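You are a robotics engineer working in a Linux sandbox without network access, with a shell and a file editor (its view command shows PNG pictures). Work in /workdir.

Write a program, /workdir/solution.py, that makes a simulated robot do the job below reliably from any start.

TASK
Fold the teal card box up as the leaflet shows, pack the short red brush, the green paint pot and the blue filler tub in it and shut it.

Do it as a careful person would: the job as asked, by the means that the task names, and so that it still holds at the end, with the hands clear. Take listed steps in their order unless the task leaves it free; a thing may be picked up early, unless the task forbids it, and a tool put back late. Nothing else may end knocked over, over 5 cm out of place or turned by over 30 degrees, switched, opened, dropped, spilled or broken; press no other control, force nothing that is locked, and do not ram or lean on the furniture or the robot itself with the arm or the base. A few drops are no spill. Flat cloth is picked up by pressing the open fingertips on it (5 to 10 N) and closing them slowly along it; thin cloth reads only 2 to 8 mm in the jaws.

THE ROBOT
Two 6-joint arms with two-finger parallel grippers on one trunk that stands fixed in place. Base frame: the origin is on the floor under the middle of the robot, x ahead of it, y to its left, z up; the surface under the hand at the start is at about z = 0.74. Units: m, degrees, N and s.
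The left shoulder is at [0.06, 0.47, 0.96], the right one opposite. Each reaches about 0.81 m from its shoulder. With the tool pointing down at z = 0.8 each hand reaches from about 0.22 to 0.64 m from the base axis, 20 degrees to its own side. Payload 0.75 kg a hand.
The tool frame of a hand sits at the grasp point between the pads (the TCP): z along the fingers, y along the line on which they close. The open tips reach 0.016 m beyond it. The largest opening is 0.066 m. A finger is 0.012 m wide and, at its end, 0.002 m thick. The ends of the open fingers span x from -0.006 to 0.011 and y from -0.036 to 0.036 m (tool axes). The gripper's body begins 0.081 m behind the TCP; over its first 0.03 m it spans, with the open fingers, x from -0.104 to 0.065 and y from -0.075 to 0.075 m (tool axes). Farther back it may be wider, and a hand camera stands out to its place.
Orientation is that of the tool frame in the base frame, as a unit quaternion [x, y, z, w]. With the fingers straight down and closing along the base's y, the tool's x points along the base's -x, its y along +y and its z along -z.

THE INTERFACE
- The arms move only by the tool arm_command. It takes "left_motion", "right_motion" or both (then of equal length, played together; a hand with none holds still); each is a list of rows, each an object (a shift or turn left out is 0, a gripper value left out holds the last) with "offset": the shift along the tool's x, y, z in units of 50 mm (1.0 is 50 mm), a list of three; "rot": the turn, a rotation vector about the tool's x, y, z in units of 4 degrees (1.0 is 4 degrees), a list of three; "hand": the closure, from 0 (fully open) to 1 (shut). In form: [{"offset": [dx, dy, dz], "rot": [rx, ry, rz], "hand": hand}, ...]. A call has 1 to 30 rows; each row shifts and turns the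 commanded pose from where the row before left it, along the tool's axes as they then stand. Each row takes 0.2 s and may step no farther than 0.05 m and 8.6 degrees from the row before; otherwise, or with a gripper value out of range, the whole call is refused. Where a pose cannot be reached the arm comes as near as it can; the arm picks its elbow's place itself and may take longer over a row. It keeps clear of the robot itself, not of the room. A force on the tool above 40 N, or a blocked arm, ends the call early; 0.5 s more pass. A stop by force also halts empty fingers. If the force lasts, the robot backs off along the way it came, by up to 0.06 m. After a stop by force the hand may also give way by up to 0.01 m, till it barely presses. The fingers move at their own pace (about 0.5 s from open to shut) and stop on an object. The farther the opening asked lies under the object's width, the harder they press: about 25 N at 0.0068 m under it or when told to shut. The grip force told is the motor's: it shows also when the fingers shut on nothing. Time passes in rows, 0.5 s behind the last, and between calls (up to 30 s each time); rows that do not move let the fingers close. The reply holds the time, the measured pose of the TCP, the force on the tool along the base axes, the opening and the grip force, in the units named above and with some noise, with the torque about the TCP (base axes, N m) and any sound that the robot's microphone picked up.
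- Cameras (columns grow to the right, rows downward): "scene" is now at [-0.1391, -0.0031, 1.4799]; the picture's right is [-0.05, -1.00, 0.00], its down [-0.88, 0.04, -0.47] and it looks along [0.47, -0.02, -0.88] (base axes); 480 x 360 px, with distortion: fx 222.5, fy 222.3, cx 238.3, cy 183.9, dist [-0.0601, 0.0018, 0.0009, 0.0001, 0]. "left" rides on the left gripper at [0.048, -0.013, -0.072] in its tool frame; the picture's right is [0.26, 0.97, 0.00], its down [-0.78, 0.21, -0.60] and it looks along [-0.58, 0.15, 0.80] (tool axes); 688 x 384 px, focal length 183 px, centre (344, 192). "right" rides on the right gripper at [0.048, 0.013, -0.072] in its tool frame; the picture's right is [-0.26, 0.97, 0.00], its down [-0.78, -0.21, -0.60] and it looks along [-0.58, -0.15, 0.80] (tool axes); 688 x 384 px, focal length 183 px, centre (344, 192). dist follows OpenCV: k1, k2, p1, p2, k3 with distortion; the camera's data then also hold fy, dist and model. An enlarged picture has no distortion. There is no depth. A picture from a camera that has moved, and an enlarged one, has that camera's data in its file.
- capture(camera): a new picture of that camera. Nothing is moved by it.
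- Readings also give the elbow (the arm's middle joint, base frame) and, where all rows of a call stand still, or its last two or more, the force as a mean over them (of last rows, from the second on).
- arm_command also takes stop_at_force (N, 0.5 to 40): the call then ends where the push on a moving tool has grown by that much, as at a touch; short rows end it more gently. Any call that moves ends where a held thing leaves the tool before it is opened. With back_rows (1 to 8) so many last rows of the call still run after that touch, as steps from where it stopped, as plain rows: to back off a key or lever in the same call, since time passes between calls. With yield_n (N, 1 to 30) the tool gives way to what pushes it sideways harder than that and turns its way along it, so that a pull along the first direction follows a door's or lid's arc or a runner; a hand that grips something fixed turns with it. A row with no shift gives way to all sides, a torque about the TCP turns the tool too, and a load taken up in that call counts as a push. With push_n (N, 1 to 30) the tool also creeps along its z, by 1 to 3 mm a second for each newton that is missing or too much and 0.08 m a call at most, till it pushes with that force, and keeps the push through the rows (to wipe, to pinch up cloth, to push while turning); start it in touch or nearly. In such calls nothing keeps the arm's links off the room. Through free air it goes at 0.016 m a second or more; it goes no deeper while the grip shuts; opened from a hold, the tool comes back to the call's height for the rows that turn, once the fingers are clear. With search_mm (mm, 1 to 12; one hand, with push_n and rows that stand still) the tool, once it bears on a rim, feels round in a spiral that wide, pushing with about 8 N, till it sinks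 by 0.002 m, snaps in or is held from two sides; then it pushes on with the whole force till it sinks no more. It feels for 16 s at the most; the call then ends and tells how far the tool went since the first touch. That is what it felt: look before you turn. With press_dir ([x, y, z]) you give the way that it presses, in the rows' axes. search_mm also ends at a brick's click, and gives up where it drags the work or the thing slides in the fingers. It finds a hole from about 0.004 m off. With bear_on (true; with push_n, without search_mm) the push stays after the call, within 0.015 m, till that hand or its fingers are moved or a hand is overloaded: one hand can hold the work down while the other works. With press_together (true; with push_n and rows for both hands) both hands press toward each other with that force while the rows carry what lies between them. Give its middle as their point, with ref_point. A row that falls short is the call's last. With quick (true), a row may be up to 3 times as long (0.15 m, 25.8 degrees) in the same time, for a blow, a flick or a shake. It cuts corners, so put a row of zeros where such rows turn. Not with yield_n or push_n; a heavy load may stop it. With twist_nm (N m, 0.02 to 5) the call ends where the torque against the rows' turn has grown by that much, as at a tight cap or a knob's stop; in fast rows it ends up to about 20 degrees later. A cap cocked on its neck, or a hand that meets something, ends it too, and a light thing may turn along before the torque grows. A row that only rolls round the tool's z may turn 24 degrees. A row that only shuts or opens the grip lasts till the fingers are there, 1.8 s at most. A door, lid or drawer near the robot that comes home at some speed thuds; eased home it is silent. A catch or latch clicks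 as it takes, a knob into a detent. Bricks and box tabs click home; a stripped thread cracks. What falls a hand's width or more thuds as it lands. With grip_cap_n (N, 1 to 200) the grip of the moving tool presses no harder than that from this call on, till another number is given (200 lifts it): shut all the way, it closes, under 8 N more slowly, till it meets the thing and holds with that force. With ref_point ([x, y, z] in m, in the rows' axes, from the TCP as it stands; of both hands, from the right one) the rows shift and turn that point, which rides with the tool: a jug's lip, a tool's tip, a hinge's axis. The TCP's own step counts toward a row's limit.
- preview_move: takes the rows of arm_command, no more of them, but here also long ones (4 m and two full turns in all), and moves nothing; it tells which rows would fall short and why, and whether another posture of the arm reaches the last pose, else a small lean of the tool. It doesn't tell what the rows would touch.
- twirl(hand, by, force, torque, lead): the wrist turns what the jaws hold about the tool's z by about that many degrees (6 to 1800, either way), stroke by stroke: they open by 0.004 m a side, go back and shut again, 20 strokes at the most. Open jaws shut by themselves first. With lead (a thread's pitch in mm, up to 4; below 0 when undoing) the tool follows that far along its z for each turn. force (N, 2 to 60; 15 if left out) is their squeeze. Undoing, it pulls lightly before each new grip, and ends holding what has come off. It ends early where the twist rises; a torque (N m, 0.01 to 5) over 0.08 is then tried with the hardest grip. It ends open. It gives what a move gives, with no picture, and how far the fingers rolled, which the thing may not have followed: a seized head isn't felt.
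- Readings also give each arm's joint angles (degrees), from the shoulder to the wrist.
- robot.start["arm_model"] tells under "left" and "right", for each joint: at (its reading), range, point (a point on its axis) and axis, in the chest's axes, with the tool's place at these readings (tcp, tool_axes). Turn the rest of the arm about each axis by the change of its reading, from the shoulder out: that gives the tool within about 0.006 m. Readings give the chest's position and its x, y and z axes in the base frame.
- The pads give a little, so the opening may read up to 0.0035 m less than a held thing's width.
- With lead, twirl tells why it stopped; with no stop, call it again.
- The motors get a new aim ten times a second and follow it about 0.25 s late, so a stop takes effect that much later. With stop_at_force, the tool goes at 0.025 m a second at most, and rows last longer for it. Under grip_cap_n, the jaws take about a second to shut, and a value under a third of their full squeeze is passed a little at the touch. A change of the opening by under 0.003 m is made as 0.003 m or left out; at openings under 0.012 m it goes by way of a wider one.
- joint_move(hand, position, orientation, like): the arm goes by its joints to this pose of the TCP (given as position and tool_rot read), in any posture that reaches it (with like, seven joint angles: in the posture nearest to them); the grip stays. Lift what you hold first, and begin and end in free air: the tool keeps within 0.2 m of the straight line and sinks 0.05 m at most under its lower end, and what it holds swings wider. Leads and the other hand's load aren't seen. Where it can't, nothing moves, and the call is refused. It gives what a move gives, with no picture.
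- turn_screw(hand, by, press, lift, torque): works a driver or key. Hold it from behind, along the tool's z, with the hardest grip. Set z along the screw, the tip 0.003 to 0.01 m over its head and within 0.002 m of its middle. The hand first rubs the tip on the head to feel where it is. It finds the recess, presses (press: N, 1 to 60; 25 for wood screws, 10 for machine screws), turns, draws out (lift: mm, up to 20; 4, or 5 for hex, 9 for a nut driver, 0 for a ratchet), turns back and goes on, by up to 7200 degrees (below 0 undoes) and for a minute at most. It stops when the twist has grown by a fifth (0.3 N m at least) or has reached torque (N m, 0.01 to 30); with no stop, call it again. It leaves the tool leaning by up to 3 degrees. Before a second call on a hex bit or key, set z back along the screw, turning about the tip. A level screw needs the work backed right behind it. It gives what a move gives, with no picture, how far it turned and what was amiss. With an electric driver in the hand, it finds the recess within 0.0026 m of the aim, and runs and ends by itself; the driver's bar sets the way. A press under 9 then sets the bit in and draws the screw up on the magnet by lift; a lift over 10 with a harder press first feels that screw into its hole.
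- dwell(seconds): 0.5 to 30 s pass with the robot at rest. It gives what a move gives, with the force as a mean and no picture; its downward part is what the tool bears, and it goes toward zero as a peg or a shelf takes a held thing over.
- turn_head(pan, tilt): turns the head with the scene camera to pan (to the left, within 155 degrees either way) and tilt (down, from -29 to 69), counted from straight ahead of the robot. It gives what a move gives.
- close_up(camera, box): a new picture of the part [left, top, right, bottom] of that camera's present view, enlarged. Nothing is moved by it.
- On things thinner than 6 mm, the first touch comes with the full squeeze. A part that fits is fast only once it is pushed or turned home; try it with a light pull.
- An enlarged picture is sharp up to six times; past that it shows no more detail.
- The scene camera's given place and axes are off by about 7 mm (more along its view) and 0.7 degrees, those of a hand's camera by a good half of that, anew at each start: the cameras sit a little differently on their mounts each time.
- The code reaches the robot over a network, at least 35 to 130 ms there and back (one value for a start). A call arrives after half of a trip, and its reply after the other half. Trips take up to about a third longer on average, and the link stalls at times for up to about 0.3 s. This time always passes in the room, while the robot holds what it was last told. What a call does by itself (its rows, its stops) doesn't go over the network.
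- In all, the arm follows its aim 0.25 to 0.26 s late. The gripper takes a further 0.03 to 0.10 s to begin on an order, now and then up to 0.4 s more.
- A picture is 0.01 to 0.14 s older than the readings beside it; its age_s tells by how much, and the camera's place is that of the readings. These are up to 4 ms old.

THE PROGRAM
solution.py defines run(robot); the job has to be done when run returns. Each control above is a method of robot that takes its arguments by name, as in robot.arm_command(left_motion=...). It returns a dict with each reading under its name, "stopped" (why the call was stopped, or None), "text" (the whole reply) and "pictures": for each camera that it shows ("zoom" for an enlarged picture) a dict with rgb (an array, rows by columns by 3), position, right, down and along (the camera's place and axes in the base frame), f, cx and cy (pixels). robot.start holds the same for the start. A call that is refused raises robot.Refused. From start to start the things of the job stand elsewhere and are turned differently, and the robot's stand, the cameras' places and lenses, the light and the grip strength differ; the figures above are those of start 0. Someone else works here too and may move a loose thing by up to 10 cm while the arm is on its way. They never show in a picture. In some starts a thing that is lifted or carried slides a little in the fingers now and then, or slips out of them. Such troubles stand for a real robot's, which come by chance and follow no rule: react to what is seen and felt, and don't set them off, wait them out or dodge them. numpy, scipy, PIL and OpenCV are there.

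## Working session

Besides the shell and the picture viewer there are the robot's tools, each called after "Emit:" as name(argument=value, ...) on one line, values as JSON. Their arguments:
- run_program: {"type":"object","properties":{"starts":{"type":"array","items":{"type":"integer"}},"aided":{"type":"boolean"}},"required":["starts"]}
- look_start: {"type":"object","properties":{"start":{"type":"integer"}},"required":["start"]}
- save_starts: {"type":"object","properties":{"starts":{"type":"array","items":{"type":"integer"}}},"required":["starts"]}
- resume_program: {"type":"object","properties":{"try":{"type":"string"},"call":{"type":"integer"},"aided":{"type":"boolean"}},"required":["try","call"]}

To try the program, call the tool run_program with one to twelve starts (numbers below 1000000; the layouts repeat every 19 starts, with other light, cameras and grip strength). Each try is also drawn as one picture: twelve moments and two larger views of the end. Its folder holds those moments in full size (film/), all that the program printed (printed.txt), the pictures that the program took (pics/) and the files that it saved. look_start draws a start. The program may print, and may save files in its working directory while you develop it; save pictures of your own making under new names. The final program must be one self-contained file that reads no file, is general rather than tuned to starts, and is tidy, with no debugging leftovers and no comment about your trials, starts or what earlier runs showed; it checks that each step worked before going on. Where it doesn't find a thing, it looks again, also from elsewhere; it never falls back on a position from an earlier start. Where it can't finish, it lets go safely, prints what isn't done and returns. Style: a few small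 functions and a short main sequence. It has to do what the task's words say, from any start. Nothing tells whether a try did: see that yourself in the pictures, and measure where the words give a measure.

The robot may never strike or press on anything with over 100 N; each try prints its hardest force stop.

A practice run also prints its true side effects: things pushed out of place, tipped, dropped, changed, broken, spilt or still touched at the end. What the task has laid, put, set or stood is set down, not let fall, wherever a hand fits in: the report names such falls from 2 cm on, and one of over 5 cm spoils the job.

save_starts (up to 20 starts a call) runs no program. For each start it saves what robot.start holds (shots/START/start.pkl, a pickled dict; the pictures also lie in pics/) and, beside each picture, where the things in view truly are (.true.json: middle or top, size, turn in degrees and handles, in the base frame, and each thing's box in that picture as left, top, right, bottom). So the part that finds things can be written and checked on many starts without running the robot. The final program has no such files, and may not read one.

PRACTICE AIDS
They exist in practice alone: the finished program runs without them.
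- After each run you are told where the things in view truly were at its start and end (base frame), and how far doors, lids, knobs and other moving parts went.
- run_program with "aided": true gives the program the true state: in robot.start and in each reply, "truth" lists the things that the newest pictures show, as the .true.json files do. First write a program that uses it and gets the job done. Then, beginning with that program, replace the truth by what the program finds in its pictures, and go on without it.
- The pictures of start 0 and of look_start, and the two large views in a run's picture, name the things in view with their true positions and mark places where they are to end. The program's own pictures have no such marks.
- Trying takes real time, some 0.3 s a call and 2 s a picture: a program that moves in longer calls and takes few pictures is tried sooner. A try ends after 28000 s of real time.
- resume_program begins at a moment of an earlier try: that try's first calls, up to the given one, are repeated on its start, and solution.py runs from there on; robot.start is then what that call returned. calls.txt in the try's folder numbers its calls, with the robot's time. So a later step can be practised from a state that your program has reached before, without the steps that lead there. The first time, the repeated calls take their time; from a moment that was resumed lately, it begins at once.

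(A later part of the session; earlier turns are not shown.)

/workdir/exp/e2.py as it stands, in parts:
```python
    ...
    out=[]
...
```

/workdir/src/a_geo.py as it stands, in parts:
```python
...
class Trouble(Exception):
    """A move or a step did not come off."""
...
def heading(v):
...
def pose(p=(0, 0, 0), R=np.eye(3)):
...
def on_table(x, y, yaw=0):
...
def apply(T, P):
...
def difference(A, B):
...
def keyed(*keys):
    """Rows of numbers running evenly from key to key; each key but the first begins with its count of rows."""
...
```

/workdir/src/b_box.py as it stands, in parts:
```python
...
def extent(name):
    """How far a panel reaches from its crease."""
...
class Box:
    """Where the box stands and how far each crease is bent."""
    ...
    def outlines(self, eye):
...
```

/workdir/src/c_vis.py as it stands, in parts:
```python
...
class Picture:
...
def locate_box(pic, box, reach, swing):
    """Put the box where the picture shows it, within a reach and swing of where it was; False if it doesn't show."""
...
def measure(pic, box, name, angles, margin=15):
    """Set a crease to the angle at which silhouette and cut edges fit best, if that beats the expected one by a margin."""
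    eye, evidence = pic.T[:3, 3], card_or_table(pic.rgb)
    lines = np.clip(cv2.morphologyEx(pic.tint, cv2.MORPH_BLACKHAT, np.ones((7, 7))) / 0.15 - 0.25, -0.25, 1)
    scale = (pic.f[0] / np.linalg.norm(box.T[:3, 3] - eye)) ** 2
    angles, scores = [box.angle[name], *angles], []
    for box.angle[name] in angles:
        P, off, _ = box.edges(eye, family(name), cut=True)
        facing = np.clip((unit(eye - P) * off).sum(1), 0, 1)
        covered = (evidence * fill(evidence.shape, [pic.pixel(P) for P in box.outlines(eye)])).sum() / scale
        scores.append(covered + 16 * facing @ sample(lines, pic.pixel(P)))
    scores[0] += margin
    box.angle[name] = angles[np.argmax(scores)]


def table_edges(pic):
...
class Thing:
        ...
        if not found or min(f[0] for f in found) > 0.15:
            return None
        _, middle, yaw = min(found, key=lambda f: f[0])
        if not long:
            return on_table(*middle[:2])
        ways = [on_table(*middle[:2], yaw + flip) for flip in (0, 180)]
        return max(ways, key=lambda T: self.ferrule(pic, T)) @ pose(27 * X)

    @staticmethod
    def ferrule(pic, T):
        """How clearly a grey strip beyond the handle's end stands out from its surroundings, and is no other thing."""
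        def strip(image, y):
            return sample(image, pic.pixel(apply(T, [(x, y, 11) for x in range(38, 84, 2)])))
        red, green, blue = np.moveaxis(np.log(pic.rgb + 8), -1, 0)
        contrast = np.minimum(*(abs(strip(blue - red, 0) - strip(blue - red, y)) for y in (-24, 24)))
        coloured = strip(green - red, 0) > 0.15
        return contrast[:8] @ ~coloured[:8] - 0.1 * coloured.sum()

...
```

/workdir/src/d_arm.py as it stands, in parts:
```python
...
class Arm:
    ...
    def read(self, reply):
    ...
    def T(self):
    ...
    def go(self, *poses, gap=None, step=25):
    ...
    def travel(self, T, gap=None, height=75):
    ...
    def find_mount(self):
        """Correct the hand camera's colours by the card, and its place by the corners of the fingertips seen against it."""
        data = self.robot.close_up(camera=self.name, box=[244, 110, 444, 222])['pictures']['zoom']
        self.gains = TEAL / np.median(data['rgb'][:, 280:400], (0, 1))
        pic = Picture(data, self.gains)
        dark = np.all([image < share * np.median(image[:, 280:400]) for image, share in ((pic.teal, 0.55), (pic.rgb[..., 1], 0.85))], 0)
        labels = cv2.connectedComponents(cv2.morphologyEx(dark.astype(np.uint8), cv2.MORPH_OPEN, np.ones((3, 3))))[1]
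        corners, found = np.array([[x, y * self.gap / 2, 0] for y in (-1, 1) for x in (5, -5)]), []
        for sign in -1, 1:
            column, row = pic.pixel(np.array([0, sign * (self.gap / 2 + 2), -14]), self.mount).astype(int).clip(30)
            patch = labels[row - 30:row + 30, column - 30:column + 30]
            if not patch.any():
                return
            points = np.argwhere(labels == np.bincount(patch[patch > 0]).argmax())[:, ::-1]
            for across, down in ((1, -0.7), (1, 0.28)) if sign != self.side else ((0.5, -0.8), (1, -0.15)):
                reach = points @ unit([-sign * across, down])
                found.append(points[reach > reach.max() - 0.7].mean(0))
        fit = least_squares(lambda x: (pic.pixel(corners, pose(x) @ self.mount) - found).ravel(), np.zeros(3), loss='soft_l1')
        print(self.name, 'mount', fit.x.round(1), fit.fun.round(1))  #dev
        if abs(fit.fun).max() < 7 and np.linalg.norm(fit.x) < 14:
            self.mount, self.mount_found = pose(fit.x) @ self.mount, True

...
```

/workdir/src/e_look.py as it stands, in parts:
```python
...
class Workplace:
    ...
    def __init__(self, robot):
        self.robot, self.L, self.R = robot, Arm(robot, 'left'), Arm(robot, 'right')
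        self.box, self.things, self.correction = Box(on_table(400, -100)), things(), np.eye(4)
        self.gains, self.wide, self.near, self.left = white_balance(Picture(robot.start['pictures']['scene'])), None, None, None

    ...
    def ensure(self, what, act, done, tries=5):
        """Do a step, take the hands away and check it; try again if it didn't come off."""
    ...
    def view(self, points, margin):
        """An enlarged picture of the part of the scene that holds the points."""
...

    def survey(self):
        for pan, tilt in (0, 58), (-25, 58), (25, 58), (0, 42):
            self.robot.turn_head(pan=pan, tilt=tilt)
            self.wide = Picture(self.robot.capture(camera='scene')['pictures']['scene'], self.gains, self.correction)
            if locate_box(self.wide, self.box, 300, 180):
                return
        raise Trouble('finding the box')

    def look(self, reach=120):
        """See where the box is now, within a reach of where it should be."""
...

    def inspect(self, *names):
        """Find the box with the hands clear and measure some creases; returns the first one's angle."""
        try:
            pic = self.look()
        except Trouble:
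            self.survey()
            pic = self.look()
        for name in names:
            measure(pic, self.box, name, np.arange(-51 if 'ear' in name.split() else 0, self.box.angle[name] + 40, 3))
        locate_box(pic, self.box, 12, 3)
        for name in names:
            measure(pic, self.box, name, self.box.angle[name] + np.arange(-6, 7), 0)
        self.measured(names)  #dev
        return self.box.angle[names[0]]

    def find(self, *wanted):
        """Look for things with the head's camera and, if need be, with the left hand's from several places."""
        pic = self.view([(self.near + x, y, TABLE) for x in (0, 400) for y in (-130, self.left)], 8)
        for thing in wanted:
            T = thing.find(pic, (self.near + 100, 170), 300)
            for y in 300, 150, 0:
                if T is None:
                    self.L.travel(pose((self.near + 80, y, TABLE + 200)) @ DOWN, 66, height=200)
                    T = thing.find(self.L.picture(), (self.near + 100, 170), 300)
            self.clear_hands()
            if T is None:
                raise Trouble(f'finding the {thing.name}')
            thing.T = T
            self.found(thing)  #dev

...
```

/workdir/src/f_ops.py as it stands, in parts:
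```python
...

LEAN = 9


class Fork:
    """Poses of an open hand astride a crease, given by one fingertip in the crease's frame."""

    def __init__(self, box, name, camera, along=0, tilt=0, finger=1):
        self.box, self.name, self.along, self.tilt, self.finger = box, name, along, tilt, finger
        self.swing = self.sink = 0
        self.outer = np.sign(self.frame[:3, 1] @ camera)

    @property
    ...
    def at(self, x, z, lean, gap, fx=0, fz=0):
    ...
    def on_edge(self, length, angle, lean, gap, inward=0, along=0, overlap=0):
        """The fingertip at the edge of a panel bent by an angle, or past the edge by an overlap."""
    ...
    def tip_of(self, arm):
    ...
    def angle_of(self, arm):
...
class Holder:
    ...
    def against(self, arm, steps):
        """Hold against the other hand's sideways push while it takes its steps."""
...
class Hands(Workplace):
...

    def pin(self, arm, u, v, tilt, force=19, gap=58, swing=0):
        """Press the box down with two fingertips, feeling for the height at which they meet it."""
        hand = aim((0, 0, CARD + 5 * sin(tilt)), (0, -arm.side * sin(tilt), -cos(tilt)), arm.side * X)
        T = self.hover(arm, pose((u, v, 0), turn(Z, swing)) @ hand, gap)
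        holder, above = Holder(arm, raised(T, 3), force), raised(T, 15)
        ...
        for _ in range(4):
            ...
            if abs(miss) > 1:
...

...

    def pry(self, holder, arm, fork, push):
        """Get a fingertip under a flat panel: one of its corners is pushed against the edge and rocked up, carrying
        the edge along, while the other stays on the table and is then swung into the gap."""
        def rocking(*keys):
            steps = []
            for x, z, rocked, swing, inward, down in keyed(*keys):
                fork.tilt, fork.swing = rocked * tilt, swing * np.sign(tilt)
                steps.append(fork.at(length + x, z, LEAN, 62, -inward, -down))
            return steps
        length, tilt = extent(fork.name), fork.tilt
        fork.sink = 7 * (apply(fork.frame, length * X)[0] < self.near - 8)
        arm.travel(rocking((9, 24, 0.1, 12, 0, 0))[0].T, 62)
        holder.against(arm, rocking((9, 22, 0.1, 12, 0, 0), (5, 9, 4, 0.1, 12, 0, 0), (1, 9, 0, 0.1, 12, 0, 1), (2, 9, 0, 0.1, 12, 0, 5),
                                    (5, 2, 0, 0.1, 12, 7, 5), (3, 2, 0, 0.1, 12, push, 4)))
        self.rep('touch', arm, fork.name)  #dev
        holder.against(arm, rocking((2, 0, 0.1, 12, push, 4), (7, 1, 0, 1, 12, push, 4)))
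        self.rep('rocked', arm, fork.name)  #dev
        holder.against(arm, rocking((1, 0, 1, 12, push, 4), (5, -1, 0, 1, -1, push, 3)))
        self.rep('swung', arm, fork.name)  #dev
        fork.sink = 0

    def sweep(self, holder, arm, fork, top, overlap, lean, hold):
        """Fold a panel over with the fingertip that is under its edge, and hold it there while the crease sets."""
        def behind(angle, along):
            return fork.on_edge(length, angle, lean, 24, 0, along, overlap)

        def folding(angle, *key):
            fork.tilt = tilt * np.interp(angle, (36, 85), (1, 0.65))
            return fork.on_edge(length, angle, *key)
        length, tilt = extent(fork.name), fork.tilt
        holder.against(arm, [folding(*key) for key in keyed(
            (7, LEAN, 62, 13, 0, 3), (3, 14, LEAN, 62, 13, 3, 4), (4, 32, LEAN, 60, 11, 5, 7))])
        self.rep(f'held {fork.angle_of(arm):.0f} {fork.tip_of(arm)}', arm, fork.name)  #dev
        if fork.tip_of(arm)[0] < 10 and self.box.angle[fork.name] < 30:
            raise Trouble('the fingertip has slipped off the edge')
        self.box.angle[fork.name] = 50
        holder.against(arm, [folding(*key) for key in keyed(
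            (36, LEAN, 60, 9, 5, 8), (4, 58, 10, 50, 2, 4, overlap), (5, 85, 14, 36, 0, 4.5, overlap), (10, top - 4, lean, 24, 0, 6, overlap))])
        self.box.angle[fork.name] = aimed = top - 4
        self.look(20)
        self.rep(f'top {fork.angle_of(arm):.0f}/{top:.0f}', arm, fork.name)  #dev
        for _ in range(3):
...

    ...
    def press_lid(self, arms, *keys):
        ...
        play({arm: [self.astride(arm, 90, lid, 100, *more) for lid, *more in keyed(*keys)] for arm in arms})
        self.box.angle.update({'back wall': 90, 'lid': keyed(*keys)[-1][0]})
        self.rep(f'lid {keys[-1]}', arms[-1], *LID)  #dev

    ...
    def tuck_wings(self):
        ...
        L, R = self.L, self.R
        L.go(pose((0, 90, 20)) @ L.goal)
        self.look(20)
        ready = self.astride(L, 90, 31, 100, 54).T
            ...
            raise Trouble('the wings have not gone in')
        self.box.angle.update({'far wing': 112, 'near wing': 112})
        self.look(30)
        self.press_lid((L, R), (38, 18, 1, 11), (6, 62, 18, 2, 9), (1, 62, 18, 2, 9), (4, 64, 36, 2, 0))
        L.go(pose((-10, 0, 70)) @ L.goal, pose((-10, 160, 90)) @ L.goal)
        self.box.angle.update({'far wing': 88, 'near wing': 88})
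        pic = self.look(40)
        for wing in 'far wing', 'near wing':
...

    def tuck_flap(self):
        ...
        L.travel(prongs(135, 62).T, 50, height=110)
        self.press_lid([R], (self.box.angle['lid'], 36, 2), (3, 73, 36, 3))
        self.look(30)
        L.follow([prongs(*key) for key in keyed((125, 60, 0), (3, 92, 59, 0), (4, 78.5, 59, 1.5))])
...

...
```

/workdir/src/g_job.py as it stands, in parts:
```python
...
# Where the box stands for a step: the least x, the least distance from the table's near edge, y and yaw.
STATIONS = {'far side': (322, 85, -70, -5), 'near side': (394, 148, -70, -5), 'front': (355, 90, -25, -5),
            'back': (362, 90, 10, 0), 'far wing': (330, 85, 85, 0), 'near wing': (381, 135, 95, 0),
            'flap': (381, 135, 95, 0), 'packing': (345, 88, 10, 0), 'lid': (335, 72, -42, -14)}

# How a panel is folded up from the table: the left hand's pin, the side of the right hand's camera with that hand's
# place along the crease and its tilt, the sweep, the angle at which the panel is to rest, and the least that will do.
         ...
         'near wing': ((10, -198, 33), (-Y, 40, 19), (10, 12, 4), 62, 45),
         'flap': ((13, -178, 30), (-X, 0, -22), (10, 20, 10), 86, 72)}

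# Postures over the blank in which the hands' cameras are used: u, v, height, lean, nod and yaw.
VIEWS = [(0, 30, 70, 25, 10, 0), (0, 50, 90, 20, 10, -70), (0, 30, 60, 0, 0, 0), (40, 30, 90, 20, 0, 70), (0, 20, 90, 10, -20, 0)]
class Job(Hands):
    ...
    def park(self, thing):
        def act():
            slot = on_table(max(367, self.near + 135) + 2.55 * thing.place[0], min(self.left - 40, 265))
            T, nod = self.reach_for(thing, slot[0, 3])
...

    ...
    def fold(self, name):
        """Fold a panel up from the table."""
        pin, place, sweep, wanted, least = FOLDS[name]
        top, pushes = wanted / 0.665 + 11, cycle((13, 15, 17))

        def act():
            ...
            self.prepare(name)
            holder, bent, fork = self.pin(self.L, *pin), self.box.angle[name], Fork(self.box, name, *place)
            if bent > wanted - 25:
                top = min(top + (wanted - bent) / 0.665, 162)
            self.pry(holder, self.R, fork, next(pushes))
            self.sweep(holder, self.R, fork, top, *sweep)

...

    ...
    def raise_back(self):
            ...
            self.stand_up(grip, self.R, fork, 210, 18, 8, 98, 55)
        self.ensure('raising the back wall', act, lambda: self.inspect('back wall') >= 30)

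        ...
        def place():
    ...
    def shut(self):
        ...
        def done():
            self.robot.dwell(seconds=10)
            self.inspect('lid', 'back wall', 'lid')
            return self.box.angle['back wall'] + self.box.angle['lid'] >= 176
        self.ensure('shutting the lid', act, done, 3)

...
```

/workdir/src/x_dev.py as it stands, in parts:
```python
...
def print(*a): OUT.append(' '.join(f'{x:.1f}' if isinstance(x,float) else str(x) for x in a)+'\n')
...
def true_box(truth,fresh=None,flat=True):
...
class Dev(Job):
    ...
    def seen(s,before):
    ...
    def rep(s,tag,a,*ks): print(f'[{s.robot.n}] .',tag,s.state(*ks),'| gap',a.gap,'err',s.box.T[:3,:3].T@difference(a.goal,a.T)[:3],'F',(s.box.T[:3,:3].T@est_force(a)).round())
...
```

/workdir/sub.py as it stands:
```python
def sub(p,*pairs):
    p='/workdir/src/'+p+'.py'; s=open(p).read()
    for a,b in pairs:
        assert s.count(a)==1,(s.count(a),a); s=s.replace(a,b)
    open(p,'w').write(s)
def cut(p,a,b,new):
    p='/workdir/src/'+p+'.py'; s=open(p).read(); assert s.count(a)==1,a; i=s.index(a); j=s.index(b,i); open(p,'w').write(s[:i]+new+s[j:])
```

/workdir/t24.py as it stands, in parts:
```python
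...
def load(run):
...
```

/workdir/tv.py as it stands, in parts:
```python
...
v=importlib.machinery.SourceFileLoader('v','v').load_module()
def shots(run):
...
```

```bash
cd /workdir && cat > e.py <<'EOF'
from sub import *
sub('f_ops',("LEAN = 9\n\n\nclass Fork:","class Fork:"))
cut('f_ops',"    def pry(self","        self.box.angle[fork.name] = aimed = top - 4",'''    def pry(self, holder, arm, fork, push):
        """Hook a fingertip under a flat panel: one of its corners is pushed against the edge and rocked up, carrying
        the edge along, while the other stays on the table and is then swung into the gap."""
        length, tilt, steps = extent(fork.name), fork.tilt, []
        fork.sink = 7 * (apply(fork.frame, length * X)[0] < self.near - 8)
        for x, z, rocked, swing, inward, down in keyed(
                (9, 22, 0.1, 12, 0, 0), (5, 9, 4, 0.1, 12, 0, 0), (1, 9, 0, 0.1, 12, 0, 1), (2, 9, 0, 0.1, 12, 0, 5),
                (5, 2, 0, 0.1, 12, 7, 5), (4, 2, 0, 0.1, 12, push, 4), (7, 1, 0, 1, 12, push, 4), (1, 1, 0, 1, 12, push, 4),
                (5, -1, 0, 1, -1, push, 3)):
            fork.tilt, fork.swing = rocked * tilt, swing * np.sign(tilt)
            steps.append(fork.at(length + x, z, 9, 62, -inward, -down))
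        arm.travel(steps[0].T, 62)
        holder.against(arm, steps)
        self.rep('pried', arm, fork.name)  #dev

    def break_in(self, holder, arm, fork, push):
        """Pry a flat panel up and lift it until its crease keeps a bend that a fingertip can get well under."""
        def lifting(angle, share=1, reach=0):
            inward, along = push - angle / 12, min(angle / 18, 1) * 270 / length
            return fork.on_edge(length + reach, angle, 9, 62, share * inward, share * along, 1)

        def caught():
            return fork.tip_of(arm)[0] > length / 2
        self.pry(holder, arm, fork, push)
        length, top = extent(fork.name), 20
        holder.against(arm, [lifting(angle) for angle in (7, 10, 13, 16, 19, 20, 20)])
        self.rep(f'up {fork.angle_of(arm):.0f} {fork.tip_of(arm)}', arm, fork.name)  #dev
        for wanted, most in (22, 11), (20, 6):
            lacking = min(wanted - np.degrees((fork.tip_of(arm)[1] - 0.2) / length), most)
            if caught() and lacking > 0:
                holder.against(arm, [lifting(*key) for key in keyed((top,), (4, top + lacking), (3, top + lacking))])
                top += lacking
                self.rep(f'more {top:.0f} {fork.tip_of(arm)}', arm, fork.name)  #dev
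        self.rep(f'held {fork.angle_of(arm):.0f} {fork.tip_of(arm)}', arm, fork.name)  #dev
        lifted = caught()
        holder.against(arm, [lifting(top, *key) for key in keyed((0.5, 0), (2, 0, 2), (2, 0, 14))])
        if not lifted:
            raise Trouble('the fingertip has slipped off the edge')
        self.box.angle[fork.name] = 8
        self.glance()
        self.rep('off', arm, fork.name)  #dev

    def sweep(self, holder, arm, fork, top, overlap, lean, hold):
        """Get a fingertip under a panel's edge, fold the panel over, and hold it there while the crease sets."""
        def behind(angle, along):
            return fork.on_edge(length, angle, lean, 24, 0, along, overlap)
        length = extent(fork.name)
        arm.go(fork.at(length + 8, 6, 8, 60).T, gap=60, step=8)
        holder.against(arm, [fork.at(x, 0, 8, 60, -inward, -down) for x, inward, down in
                             keyed((length + 8, 0, 1), (2, length + 7, 0, 3), (4, length - 3, 9, 2))])
        self.rep('under', arm, fork.name)  #dev
        self.box.angle[fork.name] = 50
        holder.against(arm, [fork.on_edge(length, *key) for key in keyed(
            (12, 8, 60, 11, 3, 6), (4, 30, 8, 60, 7, 4, overlap), (4, 55, 10, 50, 2, 4, overlap),
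            (5, 85, 14, 36, 0, 4.5, overlap), (10, top - 4, lean, 24, 0, 6, overlap))])
''')
sub('f_ops',("""top - 4
        self.look(20)""","""top - 4
        self.glance()"""),
 ("""        L.go(pose((0, 90, 20)) @ L.goal)
        self.look(20)""","""        L.go(pose((0, 90, 20)) @ L.goal)
        self.glance()"""),
 ("""'near wing': 112})
        self.look(30)
""","""'near wing': 112})
"""),
 ("""        self.box.angle.update({'far wing': 112, 'near wing': 112})
""",""),
 ("pic = self.look(40)","pic = self.glance(40)"),
 ("""(3, 73, 36, 3))
        self.look(30)""","""(3, 73, 36, 3))
        self.glance(30)"""))
cut('g_job',"# How a panel is folded up","# Postures over","""# How a panel is folded up from the table: the left hand's pin, the side of the right hand's camera, that hand's place
# along the crease, its tilts for prying and for folding, the sweep, the angle to rest at, and the least that will do.
FOLDS = {'far side': ((-15, -5, 33), -Y, -58, (24, 17), (12, 20, 10), 88, 82),
         'near side': ((25, 55, 33), -Y, -2, (20, 9), (12, 20, 10), 88, 82),
         'far wing': ((0, -200, 34), -Y, -48, (22, 17), (10, 14, 4), 62, 45),
         'near wing': ((10, -198, 33), -Y, 48, (18, 8), (10, 14, 4), 62, 45),
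         'flap': ((13, -185, 30), -X, 0, (-20, 0), (10, 20, 10), 86, 72)}

""")
sub('g_job',("pin, place, sweep, wanted","pin, camera, along, (prying, folding), sweep, wanted"),("place[0]","camera"),
 ("""            holder, bent, fork = self.pin(self.L, *pin), self.box.angle[name], Fork(self.box, name, *place)
            if bent > wanted - 25:
                top = min(top + (wanted - bent) / 0.665, 162)
            self.pry(holder, self.R, fork, next(pushes))
""","""            holder, bent, fork = self.pin(self.L, *pin), self.box.angle[name], Fork(self.box, name, camera, along, folding)
            if bent < 30:
                self.break_in(holder, self.R, Fork(self.box, name, camera, along, prying), next(pushes))
            else:
                self.R.travel(fork.at(extent(name) + 8, 25, 8, 60).T, 60)
            if bent > wanted - 25:
                top = min(top + (wanted - bent) / 0.665, 162)
"""),
 ("cycle((13, 15, 17))","cycle((13, 14, 16))"),
 ("(13, -185, 30)","(13, -178, 30)"),
 ("""                self.look(20)
                self.fold_ear""","""                self.glance()
                self.fold_ear"""),
 ("""                self.look(30)
                self.swing_lid""","""                self.glance(30)
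                self.swing_lid"""),
 ("self.ensure('raising the back wall', act, lambda: self.inspect('back wall') >= 30)","self.ensure('raising the back wall', act, lambda: self.inspect_lid() >= 30)"),
 ("""            self.inspect('lid', 'back wall', 'lid')
            return self.box.angle['back wall'] + self.box.angle['lid'] >= 176
""","""            return self.inspect_lid() >= 176
"""),
 ("'near side': (394, 148,","'near side': (397, 148,"),("'near wing': (381, 135,","'near wing': (384, 135,"),("'flap': (381, 135,","'flap': (384, 135,"))
sub('f_ops',("force=19, gap=58","force=20, gap=58"))
sub('e_look',
 ("""    def survey(self):
""","""    def survey(self, swing):
"""),("locate_box(self.wide, self.box, 300, 180)","locate_box(self.wide, self.box, 300, swing)"),
 ("""            self.survey()
            pic = self.look()
        for name""","""            self.survey(39)
            pic = self.look()
        for name"""),
 ("""        self.survey()
        pic""","""        self.survey(180)
        pic"""),
 ("""    def inspect(self, *names):""",'''    def glance(self, reach=20):
        """Correct the place of the box while a hand holds it, if enough of it shows."""
        before = self.box.T  #dev
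        pic = self.view(np.vstack(self.box.outlines(self.wide.T[:3, 3])), 12)
        locate_box(pic, self.box, reach, reach // 4)
        self.seen(before)  #dev
        return pic

    def inspect(self, *names):'''),
 ("""    def find(self, *wanted):""",'''    def inspect_lid(self):
        """Find the box however far its lid has sprung open; returns how far the lid has come round."""
        boxes = [self.box.with_lid(*angles) for angles in ((0, 0), (22, 0), (44, 0), (45, 18), (68, 40), (90, 62), (90, 91))]
        pic = self.view(np.vstack([P for box in boxes for P in box.outlines(self.wide.T[:3, 3])]), 15)
        fits = [(measure(pic, box, 'back wall', box.angle['back wall'] + np.arange(-12, 13, 4), 0), box)
                for box in boxes if locate_box(pic, box, 120, 30)]
        self.box = max(fits, key=lambda fit: fit[0], default=(0, self.box))[1]
        return self.inspect('lid', 'back wall', 'lid') + self.box.angle['back wall']

    def find(self, *wanted):'''))
sub('b_box',("""    @staticmethod
    def flat_crease""",'''    def with_lid(self, wall, lid):
        box, wing = Box(self.T), 88 if wall > 80 else 62
        box.angle = {**self.angle, 'back wall': wall, 'lid': lid, 'far wing': wing, 'near wing': wing}
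        return box

    @staticmethod
    def flat_crease'''))
sub('c_vis',("    box.angle[name] = angles[np.argmax(scores)]\n","    box.angle[name] = angles[np.argmax(scores)]\n    return max(scores)\n"))
EOF
python3 e.py && cat > t30.py <<'EOF'
from tv import *
import sys
def lid(pic,box):
    boxes=[box.with_lid(*a) for a in ((0,0),(22,0),(44,0),(45,18),(68,40),(90,62),(90,91))]
    fits=[(measure(pic,b,'back wall',b.angle['back wall']+np.arange(-12,13,4),0),b) for b in boxes if locate_box(pic,b,120,30)]
    b=max(fits,key=lambda f:f[0])[1]
    for name in ('lid','back wall','lid'): measure(pic,b,name,np.arange(0,b.angle[name]+40,3))
    locate_box(pic,b,12,3)
    for name in ('lid','back wall','lid'): measure(pic,b,name,b.angle[name]+np.arange(-6,7),0)
    return b,[(int(c.angle['back wall']),int(c.angle['lid']),int(s/100)) for s,c in fits]
for run in sys.argv[1:]:
    S=list(shots(run)); ck=pickle.load(open(v.find(run)+'/ck_15.pkl','rb')); sel=[[s for s in S if s[3]==t and s[1]=='close_up'][i] for t,i in(('11',-1),('12',-1),('16',-1))]
    if '153' in run: sel+=[s for s in S if s[0] in(486,487,488)]
    for n,f,cam,tag,data,(truth,fresh) in sel:
        pic=Picture(data,ck['job']['gains'],ck['job']['correction']); box=Box(np.eye(4)); box.__dict__.update(ck['box']); t=true_box(truth,fresh); box.T=on_table(t.T[0,3]-25,t.T[1,3]-25,heading(t.T[:3,0])+12)
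        t0=time.time(); b,fits=lid(pic,box); print(run,n,tag,'B %.0f(%.0f) L %.0f(%.0f)'%(b.angle['back wall'],t.angle['back wall'],b.angle['lid'],t.angle['lid']),difference(t.T,ck['job']['gauge']@b.T)[[0,1,5]],fits,round(time.time()-t0,1))
EOF
nproc; (python3 t30.py 066_start153 066_start150 & python3 t30.py 066_start79 066_start151 & python3 t30.py 065_start127 065_start90 & wait) 2>&1 | cut -c1-220
```

```text
2
python3.13: can't open file '/workdir/t30.py': [Errno 2] No such file or directory
python3.13: can't open file '/workdir/t30.py': [Errno 2] No such file or directory
python3.13: can't open file '/workdir/t30.py': [Errno 2] No such file or directoryTraceback (most recent call last):
  File "/workdir/e.py", line 84, in <module>
    sub('g_job',("pin, place, sweep, wanted","pin, camera, along, (prying, folding), sweep, wanted"),("place[0]","camera"),
    ~~~^^^^^^^^^^^^^^^^^^^^^^^^^^^^^^^^^^^^^^^^^^^^^^^^^^^^^^^^^^^^^^^^^^^^^^^^^^^^^^^^^^^^^^^^^^^^^^^^^^^^^^^^^^^^^^^^^^^^
     ("""            holder, bent, fork = self.pin(self.L, *pin), self.box.angle[name], Fork(self.box, name, *place)
     ^^^^^^^^^^^^^^^^^^^^^^^^^^^^^^^^^^^^^^^^^^^^^^^^^^^^^^^^^^^^^^^^^^^^^^^^^^^^^^^^^^^^^^^^^^^^^^^^^^^^^^^^^^^^^^^
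    ...<23 lines>...
    """),
    ^^^^^
     ("'near side': (394, 148,","'near side': (397, 148,"),("'near wing': (381, 135,","'near wing': (384, 135,"),("'flap': (381, 135,","'flap': (384, 135,"))
     ^^^^^^^^^^^^^^^^^^^^^^^^^^^^^^^^^^^^^^^^^^^^^^^^^^^^^^^^^^^^^^^^^^^^^^^^^^^^^^^^^^^^^^^^^^^^^^^^^^^^^^^^^^^^^^^^^^^^^^^^^^^^^^^^^^^^^^^^^^^^^^^^^^^^^^^^
  File "/workdir/sub.py", line 4, in sub
    assert s.count(a)==1,(s.count(a),a); s=s.replace(a,b)
           ^^^^^^^^^^^^^
AssertionError: (3, 'place[0]')
```

```bash
cd /workdir && python3 - <<'EOF'
s=open('e.py').read()
i=s.index("sub('g_job',(\"pin, place, sweep")
open('e2.py','w').write("from sub import *\n"+s[i:].replace('("place[0]","camera")','("name, place[0], 0, 10","name, camera, 0, 10")'))
EOF
python3 e2.py && cat > t30.py <<'EOF'
from tv import *
import sys
def lid(pic,box):
    boxes=[box.with_lid(*a) for a in ((0,0),(22,0),(44,0),(45,18),(68,40),(90,62),(90,91))]
    fits=[(measure(pic,b,'back wall',b.angle['back wall']+np.arange(-12,13,4),0),b) for b in boxes if locate_box(pic,b,120,30)]
    b=max(fits,key=lambda f:f[0])[1]
    for name in ('lid','back wall','lid'): measure(pic,b,name,np.arange(0,b.angle[name]+40,3))
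    locate_box(pic,b,12,3)
    for name in ('lid','back wall','lid'): measure(pic,b,name,b.angle[name]+np.arange(-6,7),0)
    return b,[(int(c.angle['back wall']),int(c.angle['lid']),int(s/100)) for s,c in fits]
for run in sys.argv[1:]:
    S=list(shots(run)); ck=pickle.load(open(v.find(run)+'/ck_15.pkl','rb')); sel=[[s for s in S if s[3]==t and s[1]=='close_up'][i] for t,i in(('11',-1),('12',-1),('16',-1))]
    if '153' in run: sel+=[s for s in S if s[0] in(486,487,488)]
    for n,f,cam,tag,data,(truth,fresh) in sel:
        pic=Picture(data,ck['job']['gains'],ck['job']['correction']); box=Box(np.eye(4)); box.__dict__.update(ck['box']); t=true_box(truth,fresh); box.T=on_table(t.T[0,3]-25,t.T[1,3]-25,heading(t.T[:3,0])+12)
        t0=time.time(); b,fits=lid(pic,box); print(run,n,tag,'B %.0f(%.0f) L %.0f(%.0f)'%(b.angle['back wall'],t.angle['back wall'],b.angle['lid'],t.angle['lid']),difference(t.T,ck['job']['gauge']@b.T)[[0,1,5]],fits,round(time.time()-t0,1))
EOF
(python3 t30.py 066_start153 066_start150 065_start127 & python3 t30.py 066_start79 066_start151 065_start90 & wait) 2>&1 | cut -c1-220
```

```text
066_start79 396 11 B 0(-0) L -1(0) [0.4 0.8 0.3] [(0, -1, 626), (18, 0, 587), (94, 91, 302)] 1.5
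066_start79 420 12 B 44(42) L -1(0) [ 0.3 -1.7 -1.3] [(26, 0, 515), (44, -1, 557), (37, 18, 506), (94, 91, 270)] 1.5
066_start79 504 16 B 94(90) L 91(92) [ 0.8 -0.2  0.2] [(94, 62, 233), (94, 91, 275)] 1.4
066_start151 352 11 B 1(-0) L -2(0) [0.5 1.7 0.5] [(1, -2, 618), (90, 62, 229), (94, 91, 298)] 1.5
066_start151 376 12 B 44(42) L 0(0) [ 0.2 -1.8 -0.1] [(22, 0, 511), (44, 0, 557), (33, 18, 536), (56, 40, 256), (90, 62, 201), (94, 91, 266)] 1.6
066_start151 460 16 B 90(90) L 94(92) [-0.7  0.3 -0.2] [(4, 0, 105), (10, 0, 105), (32, 0, 94), (102, 62, 240), (90, 94, 269)] 1.7
065_start90 432 11 B 0(-0) L -1(0) [1.1 1.5 0.2] [(0, -1, 602), (94, 91, 290)] 1.4
065_start90 456 12 B 44(42) L 0(0) [ 0.6 -3.6 -0.4] [(26, 0, 474), (44, 0, 517), (33, 18, 494), (94, 91, 252)] 1.5
065_start90 540 16 B 98(90) L 87(90) [ 0.9  0.3 -0.1] [(68, 40, 215), (94, 62, 233), (98, 87, 273)] 1.6
066_start153 389 11 B 0(-0) L 0(0) [0.6 3.1 0.2] [(0, 0, 599), (90, 62, 225), (94, 91, 289)] 1.5
066_start153 413 12 B 44(42) L 0(0) [ 0.3 -2.5 -0.5] [(26, 0, 466), (44, 0, 504), (33, 18, 481), (94, 91, 245)] 1.5
066_start153 495 16 B 45(46) L 18(17) [-2.9  1.8  0.3] [(56, 0, 256), (45, 18, 278), (94, 91, 123)] 1.3
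066_start153 486 16 B 45(46) L 18(17) [-1.8  1.8  0.2] [(44, 0, 163), (45, 18, 246), (94, 91, 115)] 1.3
066_start153 487 16 B 45(46) L 19(17) [-1.9  1.6 -0.1] [(44, 0, 146), (45, 19, 232), (94, 91, 104)] 1.5
066_start153 488 16 B 45(46) L 18(17) [-1.8  1.9  0.2] [(44, 0, 163), (45, 18, 246), (94, 91, 114)] 1.4
066_start150 364 11 B 0(-0) L 0(-0) [ 1.7  1.  -0.1] [(0, 0, 610), (10, 0, 581), (90, 62, 232), (94, 91, 294)] 1.3
066_start150 390 12 B 44(42) L 0(0) [ 1.3 -4.5 -0.6] [(22, 0, 512), (44, 0, 553), (33, 18, 536), (68, 40, 295), (94, 91, 270)] 1.5
066_start150 483 16 B 98(90) L 87(92) [1.8 0.1 0. ] [(12, 0, 94), (10, 0, 93), (56, 0, 86), (56, 40, 195), (102, 62, 241), (98, 87, 264)] 1.8
065_start127 438 11 B 0(-0) L -1(0) [0.9 1.5 0.2] [(0, -1, 600), (94, 91, 291)] 1.2
065_start127 462 12 B 44(42) L 0(0) [ 0.4 -3.  -0.3] [(26, 0, 474), (44, 0, 518), (94, 91, 248)] 1.3
065_start127 546 16 B 94(90) L 91(92) [0.1 0.1 0. ] [(4, 0, 108), (10, 0, 100), (32, 0, 96), (64, 40, 201), (102, 62, 237), (94, 91, 265)] 1.7
```

```bash
cd /workdir && ls && wc -l src/* && cat mk && cat dry.py
```

```text
C0.pkl
__pycache__
an1.py
an10.py
an11.py
an2.py
an3.py
an4.py
an5.py
an6.py
an7.py
an8.py
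an9.py
bi
cases.pkl
dev.py
dry.py
e.py
e2.py
ev1.py
ev2.py
ev3.py
ev4.py
ev5.py
ev6.py
exp
geo.py
kin.py
lib.py
mk
mont.py
o
old
oo
pics
rect.py
runs
shots
sides.pkl
sm
solution.py
src
srch.py
stands.pkl
start0
sub.py
t1.py
t10.py
t11.py
t12.py
t13.py
t14.py
t15.py
t16.py
t17.py
t18.py
t19.py
t2.py
t20.py
t21.py
t22.py
t23.py
t24.py
t25.py
t26.py
t27.py
t3.py
t30.py
t4.py
t5.py
t6.py
t7.py
t8.py
t9.py
top.py
truth.py
tv.py
v
vis.py
  114 src/a_geo.py
  119 src/b_box.py
  246 src/c_vis.py
  248 src/d_arm.py
  150 src/e_look.py
  412 src/f_ops.py
  216 src/g_job.py
  106 src/x_dev.py
 1611 total
#!/usr/bin/env python3
# mk STOP [runprefix stage]  |  mk final
import sys,glob,base64,zlib,pickle,py_compile,re
files=sorted(glob.glob('/workdir/src/*.py'))
if sys.argv[1]=='final':
    s=''.join(l for f in files if 'x_dev' not in f for l in open(f) if not l.rstrip().endswith('#dev')); s=re.sub(r'\n{4,}','\n\n\n',s)
else:
    s=''.join(open(f).read() for f in files); r=None
    if len(sys.argv)>2:
        f=sorted(glob.glob(f'/workdir/runs/{sys.argv[2]}*/ck_{sys.argv[3]}.pkl'))[-1]; b=open(f,'rb').read(); r=base64.b64encode(zlib.compress(b)).decode(); print(f.split('/')[-2],'call',pickle.loads(b)['n'])
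    s+=f'\nSTOP={int(sys.argv[1])}\nRESUME={r!r}\n'
open('/workdir/solution.py','w').write(s); py_compile.compile('/workdir/solution.py',doraise=True)
#!/usr/bin/env python3
"""dry.py start [-v]: kinematic run of solution.py with clearance checks per call"""
import sys,pickle,numpy as np
from scipy.spatial import cKDTree
from scipy.spatial.transform import Rotation
import solution as S
from truth import truth
def cube(x,y,s,d=8):
    g=[np.linspace(a,b,max(2,int((b-a)/d)+1)) for a,b in (x,y,s)]; P=np.stack(np.meshgrid(*g,indexing='ij'),-1)
    m=np.ones(P.shape[:3],bool); m[1:-1,1:-1,1:-1]=0; return P[m]*[1,1,-1]
def body(side): return np.vstack([cube((-25,25),(-75,75),(97,125)),cube((15,63),(-25-13*side,25-13*side),(72,115)),cube((-107,0),(-25,25),(122,170)),cube((-30,30),(-35,35),(125,240))])
BODY={1:body(1),-1:body(-1)}
def fingers(gap):
    P=[]
    for s in np.arange(0,97,4.):
        w=min(5+.3*s,25); t=min(2+.38*s,30)
        for x in np.linspace(-w,w,5):
            for y in (0,t): P+=[(x,gap/2+y,-s),(x,-gap/2-y,-s)]
    return np.array(P)
def box_cloud(box):
    out={}
    for n,(_,_,_,o) in S.PANELS.items():
        o=np.array(o,np.float32); g=np.stack(np.meshgrid(np.arange(o[:,0].min(),o[:,0].max(),5),np.arange(o[:,1].min(),o[:,1].max(),5)),-1).reshape(-1,2)
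        g=np.array([p for p in g if S.cv2.pointPolygonTest(o,(float(p[0]),float(p[1])),False)>=0]+[a+(b-a)*t for a,b in zip(o,np.roll(o,1,0)) for t in np.linspace(0,1,20)])
        out[n]=np.c_[g,np.full(len(g),1.4)]
    return out
CLOUD=box_cloud(None)
class Fake:
    Refused=RuntimeError
    def __init__(s,n):
        s.start=pickle.load(open(f'shots/{n}/start.pkl','rb')); s.start['truth']=list(truth(n).values()); s.steps=[]; s.t=0; s.arms={}; s.gap={'left':66,'right':66}; s.n=0
    def reply(s):
        r={'stopped':None,'time_s':s.t,'text':'','heard':'click'}
        for n,a in s.arms.items():
            T=a.chain(a.aimed)[0]@S.inv(S.TIP)
            r.update({n+'_position':T[:3,3]/1000,n+'_tool_rot':Rotation.from_matrix(T[:3,:3]).as_quat(),n+'_joint angles':np.insert(a.aimed,2,0),n+'_finger_gap':max(s.gap[n],HELD[n])/1000,n+'_contact_force':[0,0,0],n+'_grip_force':0})
        return r
    def arm_command(s,**k):
        s.t+=0.7+0.2*max(len(v) for a,v in k.items() if a.endswith('motion'))
        if s.steps:
            W={}
            def low(k,v,info=''):
                if k not in W or v<W[k][0]: W[k]=(v,info)
            box=DEV[0].box; cl={n:S.apply(box.panel(n),P) for n,P in CLOUD.items()}; names=np.concatenate([[n]*len(P) for n,P in cl.items()]); tree=cKDTree(np.vstack(list(cl.values())))
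            for a,T,gap,q in s.steps[::-1][::1 if len(s.steps)<8 else 3][::-1]:
                if gap is not None: s.gap[a.name]=gap
                B=S.apply(T,BODY[a.side]); F=S.apply(T,fingers(s.gap[a.name])); o=s.arms['left' if a.name=='right' else 'right']; O=S.apply(o.goal,np.vstack([BODY[o.side],fingers(s.gap[o.name])])); A=np.vstack([B,F])
                low('hands',cKDTree(O).query(A)[0].min()); low('platform',np.maximum(A[:,0]-175,A[:,2]-833).min()); low('table',B[:,2].min()-740)
                dd,ii=tree.query(B); low('body-box',dd.min(),names[ii[dd.argmin()]])
                for t in DEV[0].things:
                    if t.T is not None and t is not DEV[0].carried: low('thing',np.maximum(np.linalg.norm(A[:,None,:2]-t.spine(t.T),axis=-1).min(1)-t.width/2,A[:,2]-t.T[2,3]-t.height).min(),t.name)
                dd,ii=STAND.query(A); low('leaflet',dd.min(),str(STAND.data[ii[dd.argmin()]].round()))
                low('reach',600-np.linalg.norm(T[:3,3]-216*T[:3,2]-[60,470*a.side,960])); low('J5',min(q[4],126-q[4])); low('J46',175-max(abs(q[3]),abs(q[5]))); low('maxx',600-A[A[:,2]<900,0].max(initial=0))
            lim=dict(hands=11,platform=18,table=15,reach=8,J5=13,J46=8,maxx=-999,thing=5,leaflet=14); lim['body-box']=8
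            bad={k:v for k,v in W.items() if v[0]<lim[k] or '-v' in sys.argv}
            import inspect
            if bad: S.print('  !!',a.name,'/'.join(f'{f.function}:{f.lineno}' for f in inspect.stack()[3:8] if f.function not in('follow','against','ensure','work','act','<module>')),' '.join(f'{k}={v[0]:.0f}{v[1]}' for k,v in bad.items()),'q',q.round())
        for a,T,gap,q in s.steps:
            if gap is not None: s.gap[a.name]=gap
        s.steps=[]; return s.reply()
    def joint_move(s,**k): s.t+=2; return s.reply()
    def turn_head(s,**k): return s.reply()
    def dwell(s,seconds): s.t+=seconds; return s.reply()
    def capture(s,camera): return {'pictures':{camera:s.start['pictures'][camera]}}
    def close_up(s,camera,box): return {'pictures':{'zoom':s.start['pictures'][camera]}}
DEV=[]; N=int(sys.argv[1]); fake=Fake(N); S.RESUME=None; S.STOP=99; TR=truth(N); HELD={'left':0,'right':0}
def stand(x,y,yaw):
    P=[(-85+150*t,v,265*t) for t in np.linspace(0,1,50) for v in np.linspace(-210,210,70)]+[(-85+a*162+b*107,v,195*b) for a in np.linspace(0,1,25) for b in np.linspace(0,1-a,25) for v in(-120,120)]+[(u,v,2) for u in np.linspace(-96,96,20) for v in np.linspace(-210,210,60)]
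    return S.apply(S.on_table(x,y,yaw+90),P)
LF=pickle.load(open('stands.pkl','rb')).get(N%19,{}).get(False,(700,50,-90))
STAND=cKDTree(np.vstack([stand(*LF),stand(*{17:(582,-330),5:(580,-530),9:(578,-530),4:(626,-360)}.get(N%19,(LF[0]-20,-450)),90)]))
old=S.Arm.command_for
def cf(a,step):
    r=old(a,step); fake.steps.append((a,step.T,step.gap,a.aimed)); return r
S.Arm.command_for=cf
D=S.Dev
def bearings(d):
    fake.arms={'left':d.L,'right':d.R}; d.clear_hands(); d.box.T=S.true_box(TR).T; pic=S.Picture(fake.start['pictures']['scene']); fit=S.locate_camera(pic,pic.T,d.box,(8,5,3,2,2))
    if fit: pic.T=fit[0]
    d.near,d.left=S.table_edges(pic); S.print('edges',d.near,d.left)
    for t in d.things: q=TR[S.ITEM[t.name]]; t.T=S.on_table(*np.array(q['centre'][:2])*1000,q['yaw'])
D.get_bearings=bearings
for n in 'look rep snap mark find'.split(): setattr(D,n,lambda *a,**k:None)
D.inspect=lambda d,*n:d.box.angle[n[0]]; S.measure=lambda *a:None; S.Thing.find=lambda *a:None; S.Arm.picture=S.Arm.find_mount=lambda a:None; D.measured=lambda *a:None; S.Arm.calibrate=lambda a,b:a.views.append(0); D.recentre=lambda d:None
_c,_g,_a=D.carry,D.grip_wall,D.astride
def carry(d,thing,T,nod,to):
    S.print('   carry',thing.name,T[:2,3],S.heading(T[:3,0]),'nod',nod,'->',to[:2,3]); HELD['left']=thing.width-1; d.carried=thing; _c(d,thing,T,nod,to); d.carried=None; thing.T=to; HELD['left']=0
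def grip(d,arm,*a): HELD[arm.name]=3; h=_g(d,arm,*a); HELD[arm.name]=0; return h
def astride(d,arm,wall,lid,*a):
    d.box.angle.update({'back wall':max(wall,41),'lid':lid}); return _a(d,arm,wall,lid,*a)
D.carry,D.grip_wall,D.astride,D.carried=carry,grip,astride,None
d=D(fake); DEV.append(d); fake.arms={'left':d.L,'right':d.R}
try: S.work(d)
except Exception:
    import traceback; S.print(traceback.format_exc()[-700:])
O=[l for l in S.OUT if not l.startswith(('left e','right e','hand sees','span'))]; O=[l for l,m in zip(O,O[1:]+['==']) if not(l.strip().startswith('==') and not m.startswith('  !!'))]
print('#####',N); print(''.join(l for l in dict.fromkeys(O) if '-c' in sys.argv or not l.startswith(('   carry','edges')))[:2500],'time',round(fake.t))
```

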